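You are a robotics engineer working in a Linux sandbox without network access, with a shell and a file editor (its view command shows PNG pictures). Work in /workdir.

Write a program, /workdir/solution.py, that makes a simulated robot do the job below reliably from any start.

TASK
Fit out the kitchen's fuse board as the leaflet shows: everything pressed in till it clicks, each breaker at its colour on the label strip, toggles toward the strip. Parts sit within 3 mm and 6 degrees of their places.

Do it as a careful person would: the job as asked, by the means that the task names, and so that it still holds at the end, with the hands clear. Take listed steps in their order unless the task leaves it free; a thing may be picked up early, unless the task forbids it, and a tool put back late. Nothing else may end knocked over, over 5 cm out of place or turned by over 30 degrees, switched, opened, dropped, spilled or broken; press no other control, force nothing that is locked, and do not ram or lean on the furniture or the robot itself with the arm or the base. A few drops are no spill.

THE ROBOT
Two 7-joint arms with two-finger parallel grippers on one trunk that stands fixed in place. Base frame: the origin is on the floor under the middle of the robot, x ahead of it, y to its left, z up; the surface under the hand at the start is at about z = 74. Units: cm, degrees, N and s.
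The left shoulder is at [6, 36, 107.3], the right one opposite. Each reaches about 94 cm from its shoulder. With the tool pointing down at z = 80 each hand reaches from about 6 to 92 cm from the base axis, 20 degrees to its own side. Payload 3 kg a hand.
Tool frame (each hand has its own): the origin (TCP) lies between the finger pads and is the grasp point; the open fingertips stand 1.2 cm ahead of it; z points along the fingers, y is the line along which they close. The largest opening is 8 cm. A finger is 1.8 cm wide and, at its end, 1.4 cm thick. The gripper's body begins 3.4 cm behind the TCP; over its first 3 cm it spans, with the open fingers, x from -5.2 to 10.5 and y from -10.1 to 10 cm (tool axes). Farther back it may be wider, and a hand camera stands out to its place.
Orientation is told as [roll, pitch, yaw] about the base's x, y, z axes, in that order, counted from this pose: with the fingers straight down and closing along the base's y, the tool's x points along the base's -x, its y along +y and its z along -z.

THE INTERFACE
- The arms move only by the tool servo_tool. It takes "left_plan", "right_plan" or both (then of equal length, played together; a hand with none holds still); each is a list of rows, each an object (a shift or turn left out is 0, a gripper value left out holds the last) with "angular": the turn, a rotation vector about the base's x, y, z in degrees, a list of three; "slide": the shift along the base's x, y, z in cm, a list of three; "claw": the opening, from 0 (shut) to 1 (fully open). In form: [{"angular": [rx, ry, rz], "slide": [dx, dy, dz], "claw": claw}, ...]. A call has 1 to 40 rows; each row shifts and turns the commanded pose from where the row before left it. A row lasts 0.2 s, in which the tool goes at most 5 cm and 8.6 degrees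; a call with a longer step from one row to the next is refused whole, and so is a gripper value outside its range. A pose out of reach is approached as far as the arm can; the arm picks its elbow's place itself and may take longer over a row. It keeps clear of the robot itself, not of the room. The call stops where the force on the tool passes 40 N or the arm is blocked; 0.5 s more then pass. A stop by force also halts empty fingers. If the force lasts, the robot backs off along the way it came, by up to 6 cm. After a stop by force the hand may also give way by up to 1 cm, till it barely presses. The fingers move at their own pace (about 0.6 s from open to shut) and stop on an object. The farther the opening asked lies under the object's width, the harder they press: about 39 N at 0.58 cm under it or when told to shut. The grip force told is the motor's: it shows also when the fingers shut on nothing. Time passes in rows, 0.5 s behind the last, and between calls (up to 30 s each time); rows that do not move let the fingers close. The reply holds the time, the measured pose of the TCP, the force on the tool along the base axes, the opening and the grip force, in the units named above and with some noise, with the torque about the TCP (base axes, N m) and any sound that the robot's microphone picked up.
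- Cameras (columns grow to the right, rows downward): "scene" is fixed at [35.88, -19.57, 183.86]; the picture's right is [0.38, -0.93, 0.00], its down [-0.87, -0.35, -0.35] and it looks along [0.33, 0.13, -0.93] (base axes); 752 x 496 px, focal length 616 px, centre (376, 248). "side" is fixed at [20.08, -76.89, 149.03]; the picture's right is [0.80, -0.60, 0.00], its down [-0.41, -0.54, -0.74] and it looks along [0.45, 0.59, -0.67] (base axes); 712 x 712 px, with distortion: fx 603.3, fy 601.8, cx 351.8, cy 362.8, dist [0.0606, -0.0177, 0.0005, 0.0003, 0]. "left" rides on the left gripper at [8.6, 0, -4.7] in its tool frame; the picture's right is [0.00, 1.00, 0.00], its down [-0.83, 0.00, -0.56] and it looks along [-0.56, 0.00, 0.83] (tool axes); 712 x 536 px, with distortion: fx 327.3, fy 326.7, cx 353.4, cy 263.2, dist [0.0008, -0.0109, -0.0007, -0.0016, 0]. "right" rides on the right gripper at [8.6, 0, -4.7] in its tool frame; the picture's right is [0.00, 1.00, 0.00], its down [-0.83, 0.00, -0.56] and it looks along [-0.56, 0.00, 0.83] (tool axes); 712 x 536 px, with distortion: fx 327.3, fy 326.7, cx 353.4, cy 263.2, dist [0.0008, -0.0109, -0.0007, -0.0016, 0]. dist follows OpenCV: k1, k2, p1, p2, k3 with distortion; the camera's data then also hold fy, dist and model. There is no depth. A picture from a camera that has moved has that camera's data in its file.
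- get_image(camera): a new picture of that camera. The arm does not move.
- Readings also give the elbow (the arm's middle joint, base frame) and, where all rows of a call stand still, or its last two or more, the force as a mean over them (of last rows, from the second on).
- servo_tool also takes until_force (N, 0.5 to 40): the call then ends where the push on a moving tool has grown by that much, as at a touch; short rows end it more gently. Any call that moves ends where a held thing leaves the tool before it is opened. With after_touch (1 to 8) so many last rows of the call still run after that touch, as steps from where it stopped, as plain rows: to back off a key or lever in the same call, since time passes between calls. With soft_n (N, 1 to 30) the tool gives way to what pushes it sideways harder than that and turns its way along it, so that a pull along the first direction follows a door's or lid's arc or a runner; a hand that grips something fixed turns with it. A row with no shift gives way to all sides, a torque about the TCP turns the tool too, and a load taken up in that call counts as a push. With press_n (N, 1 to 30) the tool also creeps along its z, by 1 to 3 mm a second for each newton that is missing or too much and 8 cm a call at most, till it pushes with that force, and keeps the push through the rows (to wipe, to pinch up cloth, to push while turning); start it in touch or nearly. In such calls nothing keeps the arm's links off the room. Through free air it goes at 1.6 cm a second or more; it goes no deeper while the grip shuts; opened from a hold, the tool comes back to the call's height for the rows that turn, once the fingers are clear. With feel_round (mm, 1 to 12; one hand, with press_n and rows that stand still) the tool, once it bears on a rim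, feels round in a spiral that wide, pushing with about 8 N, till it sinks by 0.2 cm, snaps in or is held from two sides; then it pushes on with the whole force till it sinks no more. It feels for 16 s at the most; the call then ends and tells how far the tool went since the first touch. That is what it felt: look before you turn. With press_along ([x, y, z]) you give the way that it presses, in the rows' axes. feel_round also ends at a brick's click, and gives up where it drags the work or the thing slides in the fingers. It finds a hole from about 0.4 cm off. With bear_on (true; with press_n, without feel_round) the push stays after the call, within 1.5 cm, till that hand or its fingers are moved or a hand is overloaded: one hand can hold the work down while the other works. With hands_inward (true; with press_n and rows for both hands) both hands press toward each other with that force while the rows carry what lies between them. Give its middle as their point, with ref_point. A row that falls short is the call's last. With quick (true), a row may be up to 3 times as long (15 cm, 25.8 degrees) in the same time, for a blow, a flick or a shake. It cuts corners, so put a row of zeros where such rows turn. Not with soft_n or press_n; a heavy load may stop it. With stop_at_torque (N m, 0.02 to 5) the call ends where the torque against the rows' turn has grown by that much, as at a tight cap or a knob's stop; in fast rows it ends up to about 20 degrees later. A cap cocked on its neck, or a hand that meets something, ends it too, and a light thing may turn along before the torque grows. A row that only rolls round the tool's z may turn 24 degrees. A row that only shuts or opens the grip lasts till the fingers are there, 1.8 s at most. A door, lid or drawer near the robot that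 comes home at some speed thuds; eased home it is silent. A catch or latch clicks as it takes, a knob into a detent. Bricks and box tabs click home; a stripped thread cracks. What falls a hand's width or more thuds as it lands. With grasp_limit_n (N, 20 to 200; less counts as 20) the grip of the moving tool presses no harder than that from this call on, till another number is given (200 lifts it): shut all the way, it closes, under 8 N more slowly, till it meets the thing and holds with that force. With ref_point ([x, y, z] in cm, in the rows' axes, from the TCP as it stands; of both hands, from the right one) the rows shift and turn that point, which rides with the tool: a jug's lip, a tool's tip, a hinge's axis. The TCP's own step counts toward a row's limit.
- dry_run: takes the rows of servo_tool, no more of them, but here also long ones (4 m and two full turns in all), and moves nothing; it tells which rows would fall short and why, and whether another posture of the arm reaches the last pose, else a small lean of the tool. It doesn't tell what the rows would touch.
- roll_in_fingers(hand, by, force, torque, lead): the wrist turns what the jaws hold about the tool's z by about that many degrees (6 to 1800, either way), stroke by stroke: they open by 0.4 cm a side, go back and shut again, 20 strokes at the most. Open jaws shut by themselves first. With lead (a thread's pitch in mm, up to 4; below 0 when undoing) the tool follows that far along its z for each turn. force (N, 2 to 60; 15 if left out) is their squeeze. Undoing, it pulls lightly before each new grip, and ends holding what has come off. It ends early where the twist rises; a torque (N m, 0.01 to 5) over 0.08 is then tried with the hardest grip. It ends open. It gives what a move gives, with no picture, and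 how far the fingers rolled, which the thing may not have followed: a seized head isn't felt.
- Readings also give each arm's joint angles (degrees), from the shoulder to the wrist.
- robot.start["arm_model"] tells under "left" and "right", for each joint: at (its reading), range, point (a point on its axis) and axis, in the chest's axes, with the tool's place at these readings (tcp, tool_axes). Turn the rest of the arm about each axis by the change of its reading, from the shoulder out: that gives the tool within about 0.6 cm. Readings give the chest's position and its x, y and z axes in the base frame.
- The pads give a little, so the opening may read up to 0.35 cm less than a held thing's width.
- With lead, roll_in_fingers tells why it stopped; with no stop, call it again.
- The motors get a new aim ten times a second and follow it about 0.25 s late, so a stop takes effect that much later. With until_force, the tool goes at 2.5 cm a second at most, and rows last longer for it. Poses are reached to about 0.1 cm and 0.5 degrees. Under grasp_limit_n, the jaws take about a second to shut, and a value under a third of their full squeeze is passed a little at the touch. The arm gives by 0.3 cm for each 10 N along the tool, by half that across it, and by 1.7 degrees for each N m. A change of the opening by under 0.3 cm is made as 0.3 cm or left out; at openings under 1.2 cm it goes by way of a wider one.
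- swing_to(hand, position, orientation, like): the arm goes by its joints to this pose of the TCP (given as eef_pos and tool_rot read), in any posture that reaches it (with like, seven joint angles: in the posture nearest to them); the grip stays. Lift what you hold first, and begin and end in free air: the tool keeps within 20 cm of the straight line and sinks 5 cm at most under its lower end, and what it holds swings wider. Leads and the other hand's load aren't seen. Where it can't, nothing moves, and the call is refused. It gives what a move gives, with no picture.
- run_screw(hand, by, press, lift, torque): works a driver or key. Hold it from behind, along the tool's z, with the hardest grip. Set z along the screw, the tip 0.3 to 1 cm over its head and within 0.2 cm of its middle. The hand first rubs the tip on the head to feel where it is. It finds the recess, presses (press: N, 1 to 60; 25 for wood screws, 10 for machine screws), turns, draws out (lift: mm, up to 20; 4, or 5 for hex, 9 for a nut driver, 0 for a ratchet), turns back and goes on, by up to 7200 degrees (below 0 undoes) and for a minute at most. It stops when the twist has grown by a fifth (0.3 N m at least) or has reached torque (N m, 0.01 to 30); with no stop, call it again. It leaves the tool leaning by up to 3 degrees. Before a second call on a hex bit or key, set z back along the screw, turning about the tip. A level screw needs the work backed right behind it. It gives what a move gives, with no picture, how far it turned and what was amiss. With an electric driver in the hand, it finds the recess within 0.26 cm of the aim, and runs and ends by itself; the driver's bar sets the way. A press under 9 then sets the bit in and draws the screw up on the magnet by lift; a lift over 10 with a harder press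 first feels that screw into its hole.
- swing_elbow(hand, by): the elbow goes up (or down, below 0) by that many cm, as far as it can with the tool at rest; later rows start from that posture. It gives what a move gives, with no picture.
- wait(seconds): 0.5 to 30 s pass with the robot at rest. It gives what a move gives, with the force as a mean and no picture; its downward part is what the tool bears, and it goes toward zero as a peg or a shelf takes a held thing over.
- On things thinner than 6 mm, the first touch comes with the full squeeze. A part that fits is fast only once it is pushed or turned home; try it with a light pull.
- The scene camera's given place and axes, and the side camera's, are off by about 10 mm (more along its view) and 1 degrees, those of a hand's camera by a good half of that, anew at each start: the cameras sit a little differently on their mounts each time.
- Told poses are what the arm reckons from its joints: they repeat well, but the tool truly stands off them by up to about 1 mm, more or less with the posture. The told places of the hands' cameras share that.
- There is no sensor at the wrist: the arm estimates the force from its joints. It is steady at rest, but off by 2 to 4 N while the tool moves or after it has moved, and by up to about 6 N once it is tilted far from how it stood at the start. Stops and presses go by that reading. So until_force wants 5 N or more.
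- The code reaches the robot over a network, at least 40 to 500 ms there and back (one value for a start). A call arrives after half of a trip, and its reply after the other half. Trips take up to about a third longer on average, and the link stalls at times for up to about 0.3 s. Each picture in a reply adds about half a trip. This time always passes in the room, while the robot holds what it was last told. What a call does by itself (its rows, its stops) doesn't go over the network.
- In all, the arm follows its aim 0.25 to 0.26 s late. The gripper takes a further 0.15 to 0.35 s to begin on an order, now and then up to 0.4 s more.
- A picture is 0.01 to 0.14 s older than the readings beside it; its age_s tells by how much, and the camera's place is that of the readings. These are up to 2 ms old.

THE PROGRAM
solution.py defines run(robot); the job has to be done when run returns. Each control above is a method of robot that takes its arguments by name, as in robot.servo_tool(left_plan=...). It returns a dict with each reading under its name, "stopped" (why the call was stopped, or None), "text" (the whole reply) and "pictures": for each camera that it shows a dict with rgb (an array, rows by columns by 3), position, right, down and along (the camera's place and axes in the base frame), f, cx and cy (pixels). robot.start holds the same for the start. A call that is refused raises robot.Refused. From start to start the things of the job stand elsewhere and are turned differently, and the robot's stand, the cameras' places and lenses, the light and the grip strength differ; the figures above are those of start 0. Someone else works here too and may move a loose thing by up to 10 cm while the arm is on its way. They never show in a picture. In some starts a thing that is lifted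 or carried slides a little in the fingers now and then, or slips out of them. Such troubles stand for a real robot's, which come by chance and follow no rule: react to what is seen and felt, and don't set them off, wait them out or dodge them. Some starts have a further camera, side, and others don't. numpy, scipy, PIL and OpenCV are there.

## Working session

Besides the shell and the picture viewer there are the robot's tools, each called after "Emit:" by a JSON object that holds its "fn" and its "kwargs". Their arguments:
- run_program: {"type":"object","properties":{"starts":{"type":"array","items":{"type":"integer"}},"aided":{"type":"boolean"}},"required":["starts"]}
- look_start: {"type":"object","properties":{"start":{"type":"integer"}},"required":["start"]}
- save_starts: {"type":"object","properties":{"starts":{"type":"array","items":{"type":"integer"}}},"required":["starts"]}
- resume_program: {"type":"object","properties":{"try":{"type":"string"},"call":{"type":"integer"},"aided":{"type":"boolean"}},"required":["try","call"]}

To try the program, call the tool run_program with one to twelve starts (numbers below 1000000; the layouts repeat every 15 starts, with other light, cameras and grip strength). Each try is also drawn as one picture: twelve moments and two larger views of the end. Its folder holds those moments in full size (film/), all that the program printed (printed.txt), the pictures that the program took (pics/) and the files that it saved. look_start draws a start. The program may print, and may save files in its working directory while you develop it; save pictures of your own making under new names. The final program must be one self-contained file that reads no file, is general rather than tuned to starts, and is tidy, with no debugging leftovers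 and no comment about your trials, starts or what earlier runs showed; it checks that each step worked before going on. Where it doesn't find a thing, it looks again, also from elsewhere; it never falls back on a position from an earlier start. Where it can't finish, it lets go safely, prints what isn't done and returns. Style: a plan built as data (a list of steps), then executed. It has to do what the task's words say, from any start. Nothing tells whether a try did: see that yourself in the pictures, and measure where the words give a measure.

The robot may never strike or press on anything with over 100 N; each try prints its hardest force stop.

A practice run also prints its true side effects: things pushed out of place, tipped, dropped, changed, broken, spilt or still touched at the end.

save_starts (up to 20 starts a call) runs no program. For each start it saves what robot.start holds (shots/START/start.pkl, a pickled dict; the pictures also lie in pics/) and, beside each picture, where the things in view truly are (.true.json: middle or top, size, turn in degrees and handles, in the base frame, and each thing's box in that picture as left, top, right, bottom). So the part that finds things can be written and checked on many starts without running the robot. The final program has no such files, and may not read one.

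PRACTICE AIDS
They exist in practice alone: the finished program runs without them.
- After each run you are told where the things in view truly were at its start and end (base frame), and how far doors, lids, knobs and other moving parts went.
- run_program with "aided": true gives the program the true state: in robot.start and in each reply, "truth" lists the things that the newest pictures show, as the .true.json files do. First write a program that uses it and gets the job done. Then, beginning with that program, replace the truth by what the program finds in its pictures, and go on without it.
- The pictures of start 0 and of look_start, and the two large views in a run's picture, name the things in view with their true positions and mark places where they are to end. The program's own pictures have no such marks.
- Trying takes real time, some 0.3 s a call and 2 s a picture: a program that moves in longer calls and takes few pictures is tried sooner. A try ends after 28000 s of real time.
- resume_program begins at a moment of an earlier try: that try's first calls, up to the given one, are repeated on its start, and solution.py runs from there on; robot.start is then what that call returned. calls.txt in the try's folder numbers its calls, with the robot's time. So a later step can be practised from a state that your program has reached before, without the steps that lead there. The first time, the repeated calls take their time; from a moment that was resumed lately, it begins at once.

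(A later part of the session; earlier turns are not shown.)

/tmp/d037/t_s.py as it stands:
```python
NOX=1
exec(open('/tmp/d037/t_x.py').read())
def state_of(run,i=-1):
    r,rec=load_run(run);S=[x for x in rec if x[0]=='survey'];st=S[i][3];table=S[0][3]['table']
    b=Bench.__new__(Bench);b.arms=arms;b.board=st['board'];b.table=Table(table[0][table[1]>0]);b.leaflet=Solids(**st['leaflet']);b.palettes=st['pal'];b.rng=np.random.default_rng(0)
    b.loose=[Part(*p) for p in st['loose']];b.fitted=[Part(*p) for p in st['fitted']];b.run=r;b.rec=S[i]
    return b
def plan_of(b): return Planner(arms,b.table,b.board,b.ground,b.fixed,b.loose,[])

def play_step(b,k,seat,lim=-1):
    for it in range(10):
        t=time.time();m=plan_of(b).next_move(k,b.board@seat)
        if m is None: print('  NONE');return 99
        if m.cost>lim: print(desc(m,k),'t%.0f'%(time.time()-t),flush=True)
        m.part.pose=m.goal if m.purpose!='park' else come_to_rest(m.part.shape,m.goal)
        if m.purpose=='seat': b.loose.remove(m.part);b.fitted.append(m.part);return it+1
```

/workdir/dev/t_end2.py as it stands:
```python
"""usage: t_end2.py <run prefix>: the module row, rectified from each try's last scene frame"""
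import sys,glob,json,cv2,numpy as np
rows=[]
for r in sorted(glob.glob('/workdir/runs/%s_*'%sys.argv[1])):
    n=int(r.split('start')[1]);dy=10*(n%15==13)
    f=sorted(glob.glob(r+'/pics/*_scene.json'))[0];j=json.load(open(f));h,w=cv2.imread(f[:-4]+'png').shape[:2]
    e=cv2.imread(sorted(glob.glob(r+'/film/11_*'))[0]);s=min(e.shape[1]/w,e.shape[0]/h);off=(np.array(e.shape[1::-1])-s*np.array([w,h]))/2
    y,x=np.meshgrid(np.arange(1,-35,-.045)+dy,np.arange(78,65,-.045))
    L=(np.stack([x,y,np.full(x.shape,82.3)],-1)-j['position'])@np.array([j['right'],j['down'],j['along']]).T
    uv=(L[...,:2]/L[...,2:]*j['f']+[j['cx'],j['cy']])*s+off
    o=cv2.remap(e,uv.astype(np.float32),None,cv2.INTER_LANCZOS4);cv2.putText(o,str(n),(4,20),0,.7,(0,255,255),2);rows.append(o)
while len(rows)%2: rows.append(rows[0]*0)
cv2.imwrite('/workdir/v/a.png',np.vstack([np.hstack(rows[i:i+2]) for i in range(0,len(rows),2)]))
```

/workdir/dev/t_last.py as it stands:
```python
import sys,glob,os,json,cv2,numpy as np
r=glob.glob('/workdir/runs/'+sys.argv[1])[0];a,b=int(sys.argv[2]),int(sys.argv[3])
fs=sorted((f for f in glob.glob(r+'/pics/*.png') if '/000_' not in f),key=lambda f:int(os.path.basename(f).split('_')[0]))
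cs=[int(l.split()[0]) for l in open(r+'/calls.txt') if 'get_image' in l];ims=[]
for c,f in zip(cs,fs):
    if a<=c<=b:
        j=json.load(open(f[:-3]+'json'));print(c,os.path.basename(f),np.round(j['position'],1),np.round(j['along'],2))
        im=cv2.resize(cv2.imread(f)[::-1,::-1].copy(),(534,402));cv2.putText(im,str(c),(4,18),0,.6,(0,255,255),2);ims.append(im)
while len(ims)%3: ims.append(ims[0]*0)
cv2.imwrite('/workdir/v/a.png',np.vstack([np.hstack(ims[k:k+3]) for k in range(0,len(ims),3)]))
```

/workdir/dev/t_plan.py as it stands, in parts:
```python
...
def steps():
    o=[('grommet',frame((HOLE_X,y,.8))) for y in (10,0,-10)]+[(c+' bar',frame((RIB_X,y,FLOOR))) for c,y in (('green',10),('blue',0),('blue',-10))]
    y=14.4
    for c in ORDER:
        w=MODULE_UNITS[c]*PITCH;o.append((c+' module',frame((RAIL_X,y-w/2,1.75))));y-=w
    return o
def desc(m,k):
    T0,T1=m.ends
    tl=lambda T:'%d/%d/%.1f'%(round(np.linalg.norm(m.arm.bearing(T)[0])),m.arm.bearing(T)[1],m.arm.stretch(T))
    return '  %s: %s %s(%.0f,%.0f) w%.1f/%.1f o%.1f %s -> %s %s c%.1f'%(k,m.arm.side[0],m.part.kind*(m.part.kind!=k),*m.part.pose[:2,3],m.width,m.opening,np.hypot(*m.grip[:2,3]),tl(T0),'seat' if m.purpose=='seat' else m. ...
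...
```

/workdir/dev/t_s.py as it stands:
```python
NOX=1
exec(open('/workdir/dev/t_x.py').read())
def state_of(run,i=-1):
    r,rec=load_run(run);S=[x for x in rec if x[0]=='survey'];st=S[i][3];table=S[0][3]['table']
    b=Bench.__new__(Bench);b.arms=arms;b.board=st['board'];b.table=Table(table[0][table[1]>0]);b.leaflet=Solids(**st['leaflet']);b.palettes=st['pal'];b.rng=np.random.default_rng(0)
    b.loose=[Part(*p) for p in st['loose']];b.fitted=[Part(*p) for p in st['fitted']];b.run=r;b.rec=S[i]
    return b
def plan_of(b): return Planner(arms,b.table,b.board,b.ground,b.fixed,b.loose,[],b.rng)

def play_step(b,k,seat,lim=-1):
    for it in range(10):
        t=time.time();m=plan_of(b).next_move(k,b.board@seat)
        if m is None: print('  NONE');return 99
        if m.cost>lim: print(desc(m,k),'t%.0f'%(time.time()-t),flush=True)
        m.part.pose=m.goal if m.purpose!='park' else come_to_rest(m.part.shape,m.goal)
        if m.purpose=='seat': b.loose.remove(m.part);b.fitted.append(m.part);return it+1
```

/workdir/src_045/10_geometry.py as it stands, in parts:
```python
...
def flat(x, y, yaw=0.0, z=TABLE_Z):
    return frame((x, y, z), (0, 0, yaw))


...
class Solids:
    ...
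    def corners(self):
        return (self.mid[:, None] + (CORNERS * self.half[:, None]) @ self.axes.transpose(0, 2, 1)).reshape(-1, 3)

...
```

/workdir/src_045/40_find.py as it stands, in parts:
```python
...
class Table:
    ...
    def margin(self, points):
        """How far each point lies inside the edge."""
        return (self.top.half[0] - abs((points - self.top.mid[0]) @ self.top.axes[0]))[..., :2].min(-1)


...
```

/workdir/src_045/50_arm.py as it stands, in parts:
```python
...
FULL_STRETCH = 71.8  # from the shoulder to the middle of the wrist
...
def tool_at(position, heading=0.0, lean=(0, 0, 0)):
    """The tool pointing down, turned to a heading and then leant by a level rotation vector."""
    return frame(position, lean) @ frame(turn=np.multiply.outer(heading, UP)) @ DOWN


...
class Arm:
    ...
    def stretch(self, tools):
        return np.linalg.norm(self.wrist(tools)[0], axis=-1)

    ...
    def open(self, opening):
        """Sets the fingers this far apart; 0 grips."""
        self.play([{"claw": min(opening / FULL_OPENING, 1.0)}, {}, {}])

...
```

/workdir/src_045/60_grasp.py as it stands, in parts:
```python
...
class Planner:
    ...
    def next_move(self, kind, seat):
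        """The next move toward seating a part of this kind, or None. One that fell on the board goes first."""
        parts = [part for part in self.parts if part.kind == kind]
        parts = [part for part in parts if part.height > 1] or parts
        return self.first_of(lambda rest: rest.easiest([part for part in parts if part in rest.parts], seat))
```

```bash
cd /workdir; export OMP_NUM_THREADS=1; python3 dev/t_end2.py 046; cp v/a.png v/b.png; grep -n get_image runs/046_start1268/calls.txt | sed -n 22,40p | tr '\n' ' '; echo; python3 dev/t_last.py 046_start1268 100 175
```

```text
97:97 225.5 s get_image 100:100 228.9 s get_image 114:114 259.5 s get_image 123:123 278.8 s get_image 125:125 282.7 s get_image 127:127 286.6 s get_image 129:129 289.7 s get_image 131:131 293.2 s get_image 134:134 298.5 s get_image 136:136 302.2 s get_image 141:141 315.5 s get_image 143:143 319.4 s get_image 145:145 323.3 s get_image 147:147 326.1 s get_image 150:150 330.6 s get_image 153:153 335.7 s get_image 156:156 340.7 s get_image 159:159 368.5 s get_image 161:161 372.4 s get_image 
100 124_right.png [ 73.8 -17.   82. ] [ 0.69 -0.   -0.73]
114 140_right.png [ 97.5 -43.2  95.2] [ 0.01  0.   -1.  ]
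123 150_right.png [ 75.  -65.6 107.1] [-0.01  0.56 -0.83]
125 152_right.png [ 59.4 -50.  107. ] [ 0.56 -0.01 -0.83]
127 154_right.png [ 74.9 -34.4 107.1] [-0.   -0.56 -0.83]
129 157_right.png [ 70.5  -9.1 101.1] [ 0.19 -0.53 -0.83]
131 159_right.png [ 62.3 -17.1 101.1] [ 0.56  0.   -0.83]
134 162_right.png [ 74.9 -29.7 101.1] [ 0.    0.56 -0.83]
136 165_right.png [ 77.6 -17.5 101. ] [-0.24  0.04 -0.97]
141 170_left.png [ 75.   31.5 107.1] [ 0.   -0.56 -0.83]
143 173_left.png [ 59.4  16.  107.1] [ 0.57 -0.01 -0.82]
145 175_left.png [ 75.    0.2 107.1] [-0.    0.56 -0.83]
147 177_left.png [ 64.5 -20.2 101.1] [ 0.19  0.53 -0.83]
150 180_left.png [ 57.9 -13.5 101.1] [ 0.56  0.   -0.83]
153 183_left.png [ 69.7  -0.8 101. ] [-0.   -0.56 -0.83]
156 187_left.png [ 76.3 -15.6 100.9] [-0.24 -0.04 -0.97]
159 191_right.png [ 93.4 -39.3  88.5] [-0.56  0.02 -0.83]
161 193_right.png [ 84.3 -45.8  88.7] [ 0.02  0.56 -0.83]
163 195_right.png [ 76.  -38.8  88.6] [ 0.56 -0.02 -0.83]
166 199_right.png [ 84.8 -32.3  88.5] [-0.03 -0.56 -0.82]
169 202_right.png [ 75.  -65.7 107.2] [-0.    0.56 -0.83]
171 205_right.png [ 59.3 -50.  107. ] [ 0.56 -0.   -0.83]
173 207_right.png [ 74.9 -34.4 107. ] [-0.   -0.56 -0.83]
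175 209_right.png [ 70.5  -9.1 101. ] [ 0.2  -0.53 -0.83]
```

View /workdir/v/b.png

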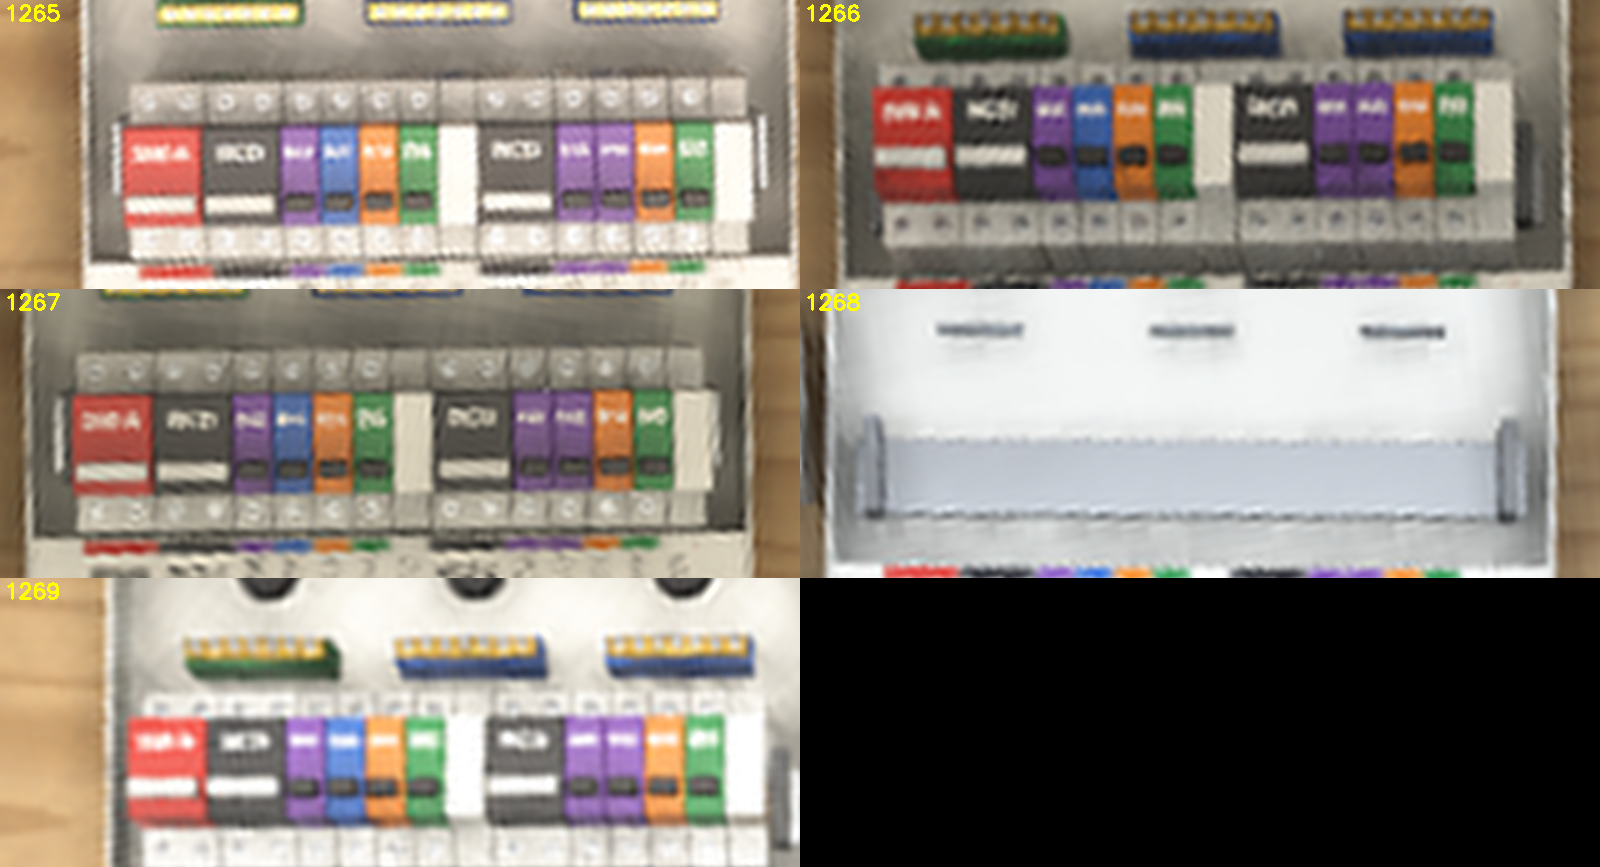

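View /workdir/runs/046_start1268/film.png

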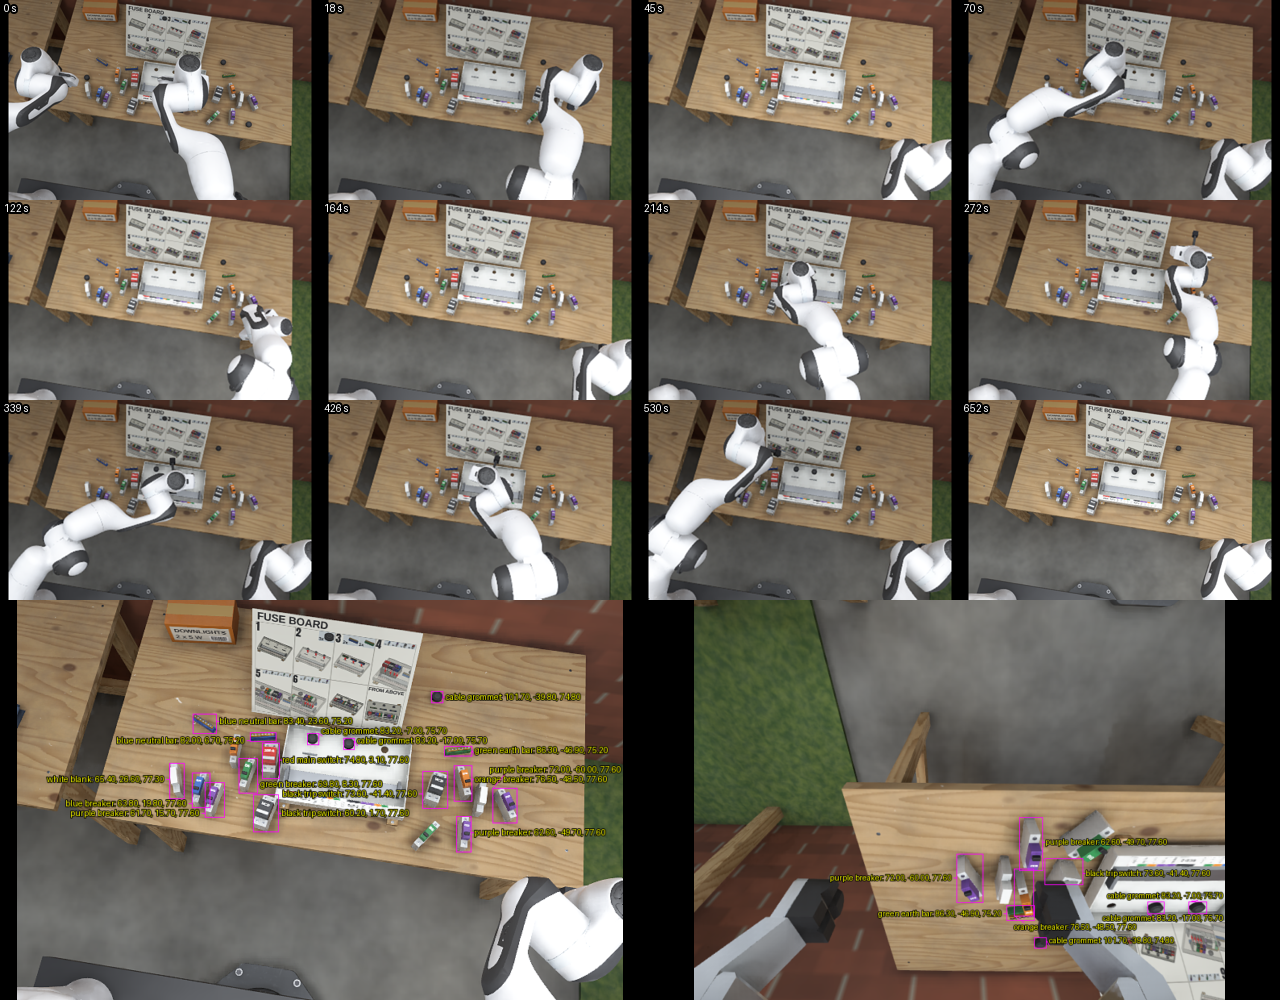

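```bash
cd /workdir; export OMP_NUM_THREADS=1; cat dev/t_plan.py | head -40; cat dev/t_dr.py | head -30; cat dev/mkresume.py; grep -l "hook" runs/*/log.txt | head; grep -h "MOVE.*hook" runs/*/log.txt | cut -c1-220
```

```text
exec(open('/workdir/dev/lib.py').read())
F=pickle.load(open('/workdir/dev/found.pk','rb'));C=pickle.load(open('/workdir/dev/cal.pk','rb'))
st=load_run('016_start44')[1][0][3];F[44]=(st['loose'],{**st['leaflet'],'half':st['leaflet']['half']-.5},st['table']);C[44]=(st['board'],)
class Rb: start=pickle.load(open('/workdir/shots/0/start.pkl','rb'))
arms=[Arm(Rb,'right'),Arm(Rb,'left')]
ORDER='red black purple blue orange green white black purple purple orange green white'.split()
def steps():
    o=[('grommet',frame((HOLE_X,y,.8))) for y in (10,0,-10)]+[(c+' bar',frame((RIB_X,y,FLOOR))) for c,y in (('green',10),('blue',0),('blue',-10))]
    y=14.4
    for c in ORDER:
        w=MODULE_UNITS[c]*PITCH;o.append((c+' module',frame((RAIL_X,y-w/2,1.75))));y-=w
    return o
def desc(m,k):
    T0,T1=m.ends
    tl=lambda T:'%d/%d/%.1f'%(round(np.linalg.norm(m.arm.bearing(T)[0])),m.arm.bearing(T)[1],m.arm.stretch(T))
    return '  %s: %s %s(%.0f,%.0f) w%.1f/%.1f o%.1f %s -> %s %s c%.1f'%(k,m.arm.side[0],m.part.kind*(m.part.kind!=k),*m.part.pose[:2,3],m.width,m.opening,np.hypot(*m.grip[:2,3]),tl(T0),'seat' if m.purpose=='seat' else m.purpose+'%s up%.0f'%(m.goal[:2,3].round(),np.degrees(np.arccos(min(1,m.goal[2,2])))),tl(T1),m.cost)
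def planner(s,parts,fitted):
    P,leaf,table=F[s];bs=BOARD.solids.at(C[s][0])
    return Planner(arms,Table(table[0][table[1]>0]),C[s][0],TABLE+bs[:1],bs[1:]+Solids(**leaf).grown(np.array((.25,1.05,.25)))+solids_of(fitted),parts,[],np.random.default_rng(0))
def solve_step(s,parts,fitted,k,seat,out,lim):
    for it in range(10):
        m=planner(s,parts,fitted).next_move(k,seat)
        if m is None: out.append('  NONE '+k);parts.remove(next(p for p in parts if p.kind==k));return 99
        if m.cost>lim or m.part.kind!=k or m.opening>m.width+1.7: out.append(desc(m,k))
        m.part.pose=m.goal if m.purpose!='park' else come_to_rest(m.part.shape,m.goal)
        if m.purpose=='seat': parts.remove(m.part);fitted.append(m.part);return it+1
    return 98
if __name__=='__main__' and 'NOMAIN' not in globals():
  for s in map(int,sys.argv[1:]):
    t=time.time();parts=[Part(k,p@HALF_TURN if abs(yaw_of(p))>90 else p) for k,p in F[s][0]];fitted=[];out=[]
    n=sum(solve_step(s,parts,fitted,k,C[s][0]@seat,out,21) for k,seat in steps())
    print(s,'moves',n,'t %.1f'%(time.time()-t));print('\n'.join(out),flush=True)
exec(open('/workdir/dev/t_s.py').read())
for run in sys.argv[1:]:
    b=state_of(run,0);print(run,int(run.split('start')[1])%15)
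    for k,seat in steps()[:6]:
        for it in range(10):
            m=plan_of(b).next_move(k,b.board@seat)
            if m is None: print('NONE',k);break
            if m.cost>20 or m.part.kind!=k or tilt_of(m.ends[0])>29: print(desc(m,k),flush=True)
            m.part.pose=m.goal if m.purpose!='park' or Part(m.part.kind,m.goal).level else come_to_rest(m.part.shape,m.goal)
            if m.purpose=='seat': b.loose.remove(m.part);b.fitted.append(m.part);break
"""usage: mkresume.py <run> <survey index> : dev build that goes on from a survey with the recorded state"""
import sys,pickle,base64,subprocess,re,glob
run,idx=sys.argv[1],int(sys.argv[2]);r=glob.glob('/workdir/runs/%s'%run)[0]
S=[x for x in pickle.load(open(r+'/rec.pk','rb')) if x[0]=='survey']
st=dict(S[idx][3]);t=S[0][3]['table'];st['table']=t[0][t[1]>0];st['kinds']=S[idx][2];st['all']=S[0][2]
st['loose']=S[idx-1][3]['loose'] if len(sys.argv)>3 else st['loose']
st['mounts']=re.search(r"\{.*\}",next(l for l in open(r+'/log.txt') if l.startswith('board')))[0]
st['arm_model']=pickle.load(open('/workdir/shots/0/start.pkl','rb'))['arm_model']
subprocess.run('./build.sh',cwd='/workdir')
open('/workdir/solution.py','a').write('''
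import base64
ST=pickle.loads(base64.b64decode(%r))
def _run(robot):
    robot.start={'arm_model':ST['arm_model'],**robot.start}
    b=Bench(robot);b.board=ST['board'];b.table=Table(ST['table']);b.leaflet=Solids(**ST['leaflet']);b.palettes=ST['pal'];b.mounts=eval(ST['mounts'],{'array':np.array})
    b.fitted=[Part(*p) for p in ST['fitted']];b.loose=[p for p in (Part(*p) for p in ST['loose']) if p.standing]
    plan=make_plan([(k.split()[0],y) for k,y in zip(ST['all'][6:],(12.6,9,6.3,4.5,2.7,.9,-.9,-3.6,-6.3,-8.1,-9.9,-11.7,-13.5))])[len(b.fitted):]
    b.survey([s.kind for s in plan]);Fitter(b).carry_out(plan[0],[s.kind for s in plan]);print('step done');b.make_room_for(None)
'''%base64.b64encode(pickle.dumps(st)))
runs/033_start1200/log.txt
MOVE c101 for grommet right hole: right orange module [ 66.19 -71.46  77.63] w1.7/3.3 tilt40 head96 st55.0 -> hook[ 96.35 -57.23] up0 tilt40 head165 st71.6 cost 73.9 t15.3
```

```bash
cd /workdir; export OMP_NUM_THREADS=1; cat > dev/t_far.py <<'P'
"""usage: t_far.py kind x,y[,yaw] ...: the first move for a part that stands far out"""
exec(open('/workdir/dev/t_s.py').read())
kind=sys.argv[1].replace('_',' ')
for a in sys.argv[2:]:
    b=state_of('044_start1253',0);v=list(eval(a))+[0]
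    same=[p for p in b.loose if p.kind==kind];p=same[0];b.loose=[q for q in b.loose if q is p or q.kind!=kind];p.pose=flat(*v[:3])
    k,seat=[s for s in steps() if s[0]==kind][-1];t=time.time();m=plan_of(b).next_move(k,b.board@seat)
    print(a,'dist %.1f'%min(np.hypot(*(p.centre-x.shoulder)[:2]) for x in arms),'margin %.1f'%b.table.margin(p.centre),m and desc(m,k),'t%.0f'%(time.time()-t),flush=True)
P
python3 dev/t_far.py grommet 96,-44 98,-44 100,-44 101.7,-44 101.7,-39.8 103,-46; python3 - <<'P'
exec(open('/workdir/dev/t_s.py').read())
b=state_of('044_start1253',0);print(b.leaflet.mid,b.leaflet.half,b.leaflet.corners().min(0),b.leaflet.corners().max(0))
a=arms[0]
for z in (76,78,80,82):
  for head in (0,180,90):
    print(z,head,[ (t,round(max(r for r in np.arange(70,105,.1) if a.stretch(tool_at(a.shoulder*(1,1,0)+(r,0,z),head,(0,-t,0)))<FULL_STRETCH),1)) for t in (0,30,45,55,62,70,80)])
P
```

```text
96,-44 dist 90.4 margin 6.0   grommet: r black module(74,-41) w4.5/6.1 o0.3 0/79/59.3 -> park[ 75. -66.] up0 0/-30/66.9 c0.9 t6
98,-44 dist 92.3 margin 4.0   grommet: r purple module(63,-50) w4.5/6.1 o0.3 0/91/49.9 -> park[ 75. -66.] up0 0/-30/66.9 c0.9 t10
100,-44 dist 94.3 margin 2.0 None t7
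101.7,-44 dist 96.0 margin 0.3 None t5
101.7,-39.8 dist 95.8 margin 0.3 None t6
103,-46 dist 97.5 margin -1.0 None t5
[[96.731 -9.841 88.021]
 [99.233 -9.86  74.25 ]] [[ 0.4  21.25 16.  ]
 [10.   21.25  0.5 ]] [ 88.366 -31.237  73.75 ] [109.505  11.524 102.237]
76 0 [(0, np.float64(79.8)), (30, np.float64(87.5)), (45, np.float64(88.9)), (55, np.float64(88.6)), (62, np.float64(87.9)), (70, np.float64(86.4)), (80, np.float64(88.0))]
76 180 [(0, np.float64(79.8)), (30, np.float64(87.5)), (45, np.float64(88.9)), (55, np.float64(88.6)), (62, np.float64(87.9)), (70, np.float64(86.4)), (80, np.float64(88.0))]
76 90 [(0, np.float64(79.8)), (30, np.float64(87.5)), (45, np.float64(88.9)), (55, np.float64(88.6)), (62, np.float64(87.9)), (70, np.float64(86.4)), (80, np.float64(88.0))]
78 0 [(0, np.float64(80.0)), (30, np.float64(88.0)), (45, np.float64(89.5)), (55, np.float64(89.4)), (62, np.float64(88.7)), (70, np.float64(87.4)), (80, np.float64(88.6))]
78 180 [(0, np.float64(80.0)), (30, np.float64(88.0)), (45, np.float64(89.5)), (55, np.float64(89.4)), (62, np.float64(88.7)), (70, np.float64(87.4)), (80, np.float64(88.6))]
78 90 [(0, np.float64(80.0)), (30, np.float64(88.0)), (45, np.float64(89.5)), (55, np.float64(89.4)), (62, np.float64(88.7)), (70, np.float64(87.4)), (80, np.float64(88.6))]
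80 0 [(0, np.float64(80.2)), (30, np.float64(88.4)), (45, np.float64(90.1)), (55, np.float64(90.1)), (62, np.float64(89.5)), (70, np.float64(88.3)), (80, np.float64(89.0))]
80 180 [(0, np.float64(80.2)), (30, np.float64(88.4)), (45, np.float64(90.1)), (55, np.float64(90.1)), (62, np.float64(89.5)), (70, np.float64(88.3)), (80, np.float64(89.0))]
80 90 [(0, np.float64(80.2)), (30, np.float64(88.4)), (45, np.float64(90.1)), (55, np.float64(90.1)), (62, np.float64(89.5)), (70, np.float64(88.3)), (80, np.float64(89.0))]
82 0 [(0, np.float64(80.4)), (30, np.float64(88.7)), (45, np.float64(90.6)), (55, np.float64(90.7)), (62, np.float64(90.3)), (70, np.float64(89.1)), (80, np.float64(89.4))]
82 180 [(0, np.float64(80.4)), (30, np.float64(88.7)), (45, np.float64(90.6)), (55, np.float64(90.7)), (62, np.float64(90.3)), (70, np.float64(89.1)), (80, np.float64(89.4))]
82 90 [(0, np.float64(80.4)), (30, np.float64(88.7)), (45, np.float64(90.6)), (55, np.float64(90.7)), (62, np.float64(90.3)), (70, np.float64(89.1)), (80, np.float64(89.4))]
```

```bash
cd /workdir; cmp solution.py dev/final_045.py && cmp solution.py runs/046_start1269/solution.py && cmp solution.py runs/045_start1255/solution.py && echo "solution.py is the tried build"; grep -c "left the fingers" runs/04[56]_*/printed.txt | grep -v ":0"; echo; grep -hv "left the fingers\|All parts" runs/04[56]_*/printed.txt | cut -c1-110; python3 - <<'P'
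import ast,re,collections
s=open('/workdir/solution.py').read();t=ast.parse(s);n=collections.Counter(re.findall(r'[A-Za-z_]\w*',s))
d={x.name for x in ast.walk(t) if isinstance(x,(ast.FunctionDef,ast.ClassDef))}|{x.id for x in ast.walk(t) if isinstance(x,ast.Name) and isinstance(x.ctx,ast.Store)}
print('unused:',[k for k in d if n[k]<2 and not k.startswith('__')])
print('file/debug words:',re.findall(r'pickle|truth|imread|imwrite|np\.load|[^.\w ]open\(|TODO|staged',s))
P
```

```text
solution.py is the tried build
runs/045_start1255/printed.txt:3
runs/045_start1261/printed.txt:1
runs/045_start1262/printed.txt:2
runs/045_start1263/printed.txt:2
runs/046_start1269/printed.txt:1

label 4 of the strip: the blue module is not where it was seen; looking again.
middle rib: the fingers did not close on the blue bar as they should; looking again.
left hole: the fingers did not close on the grommet as they should; looking again.
middle rib: the fingers did not close on the blue bar as they should; looking again.
right hole: the fingers did not close on the grommet as they should; looking again.
right hole: the fingers did not close on the grommet as they should; looking again.
right hole: no grip on the grommet was found; looking again.
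right hole: no grip on the grommet was found; looking again.
right hole: no grip on the grommet was found; looking again.
Stopped: no grip on the grommet was found. Not fitted: grommet at right hole; green bar at left rib; blue bar 
unused: ['run']
file/debug words: []
```

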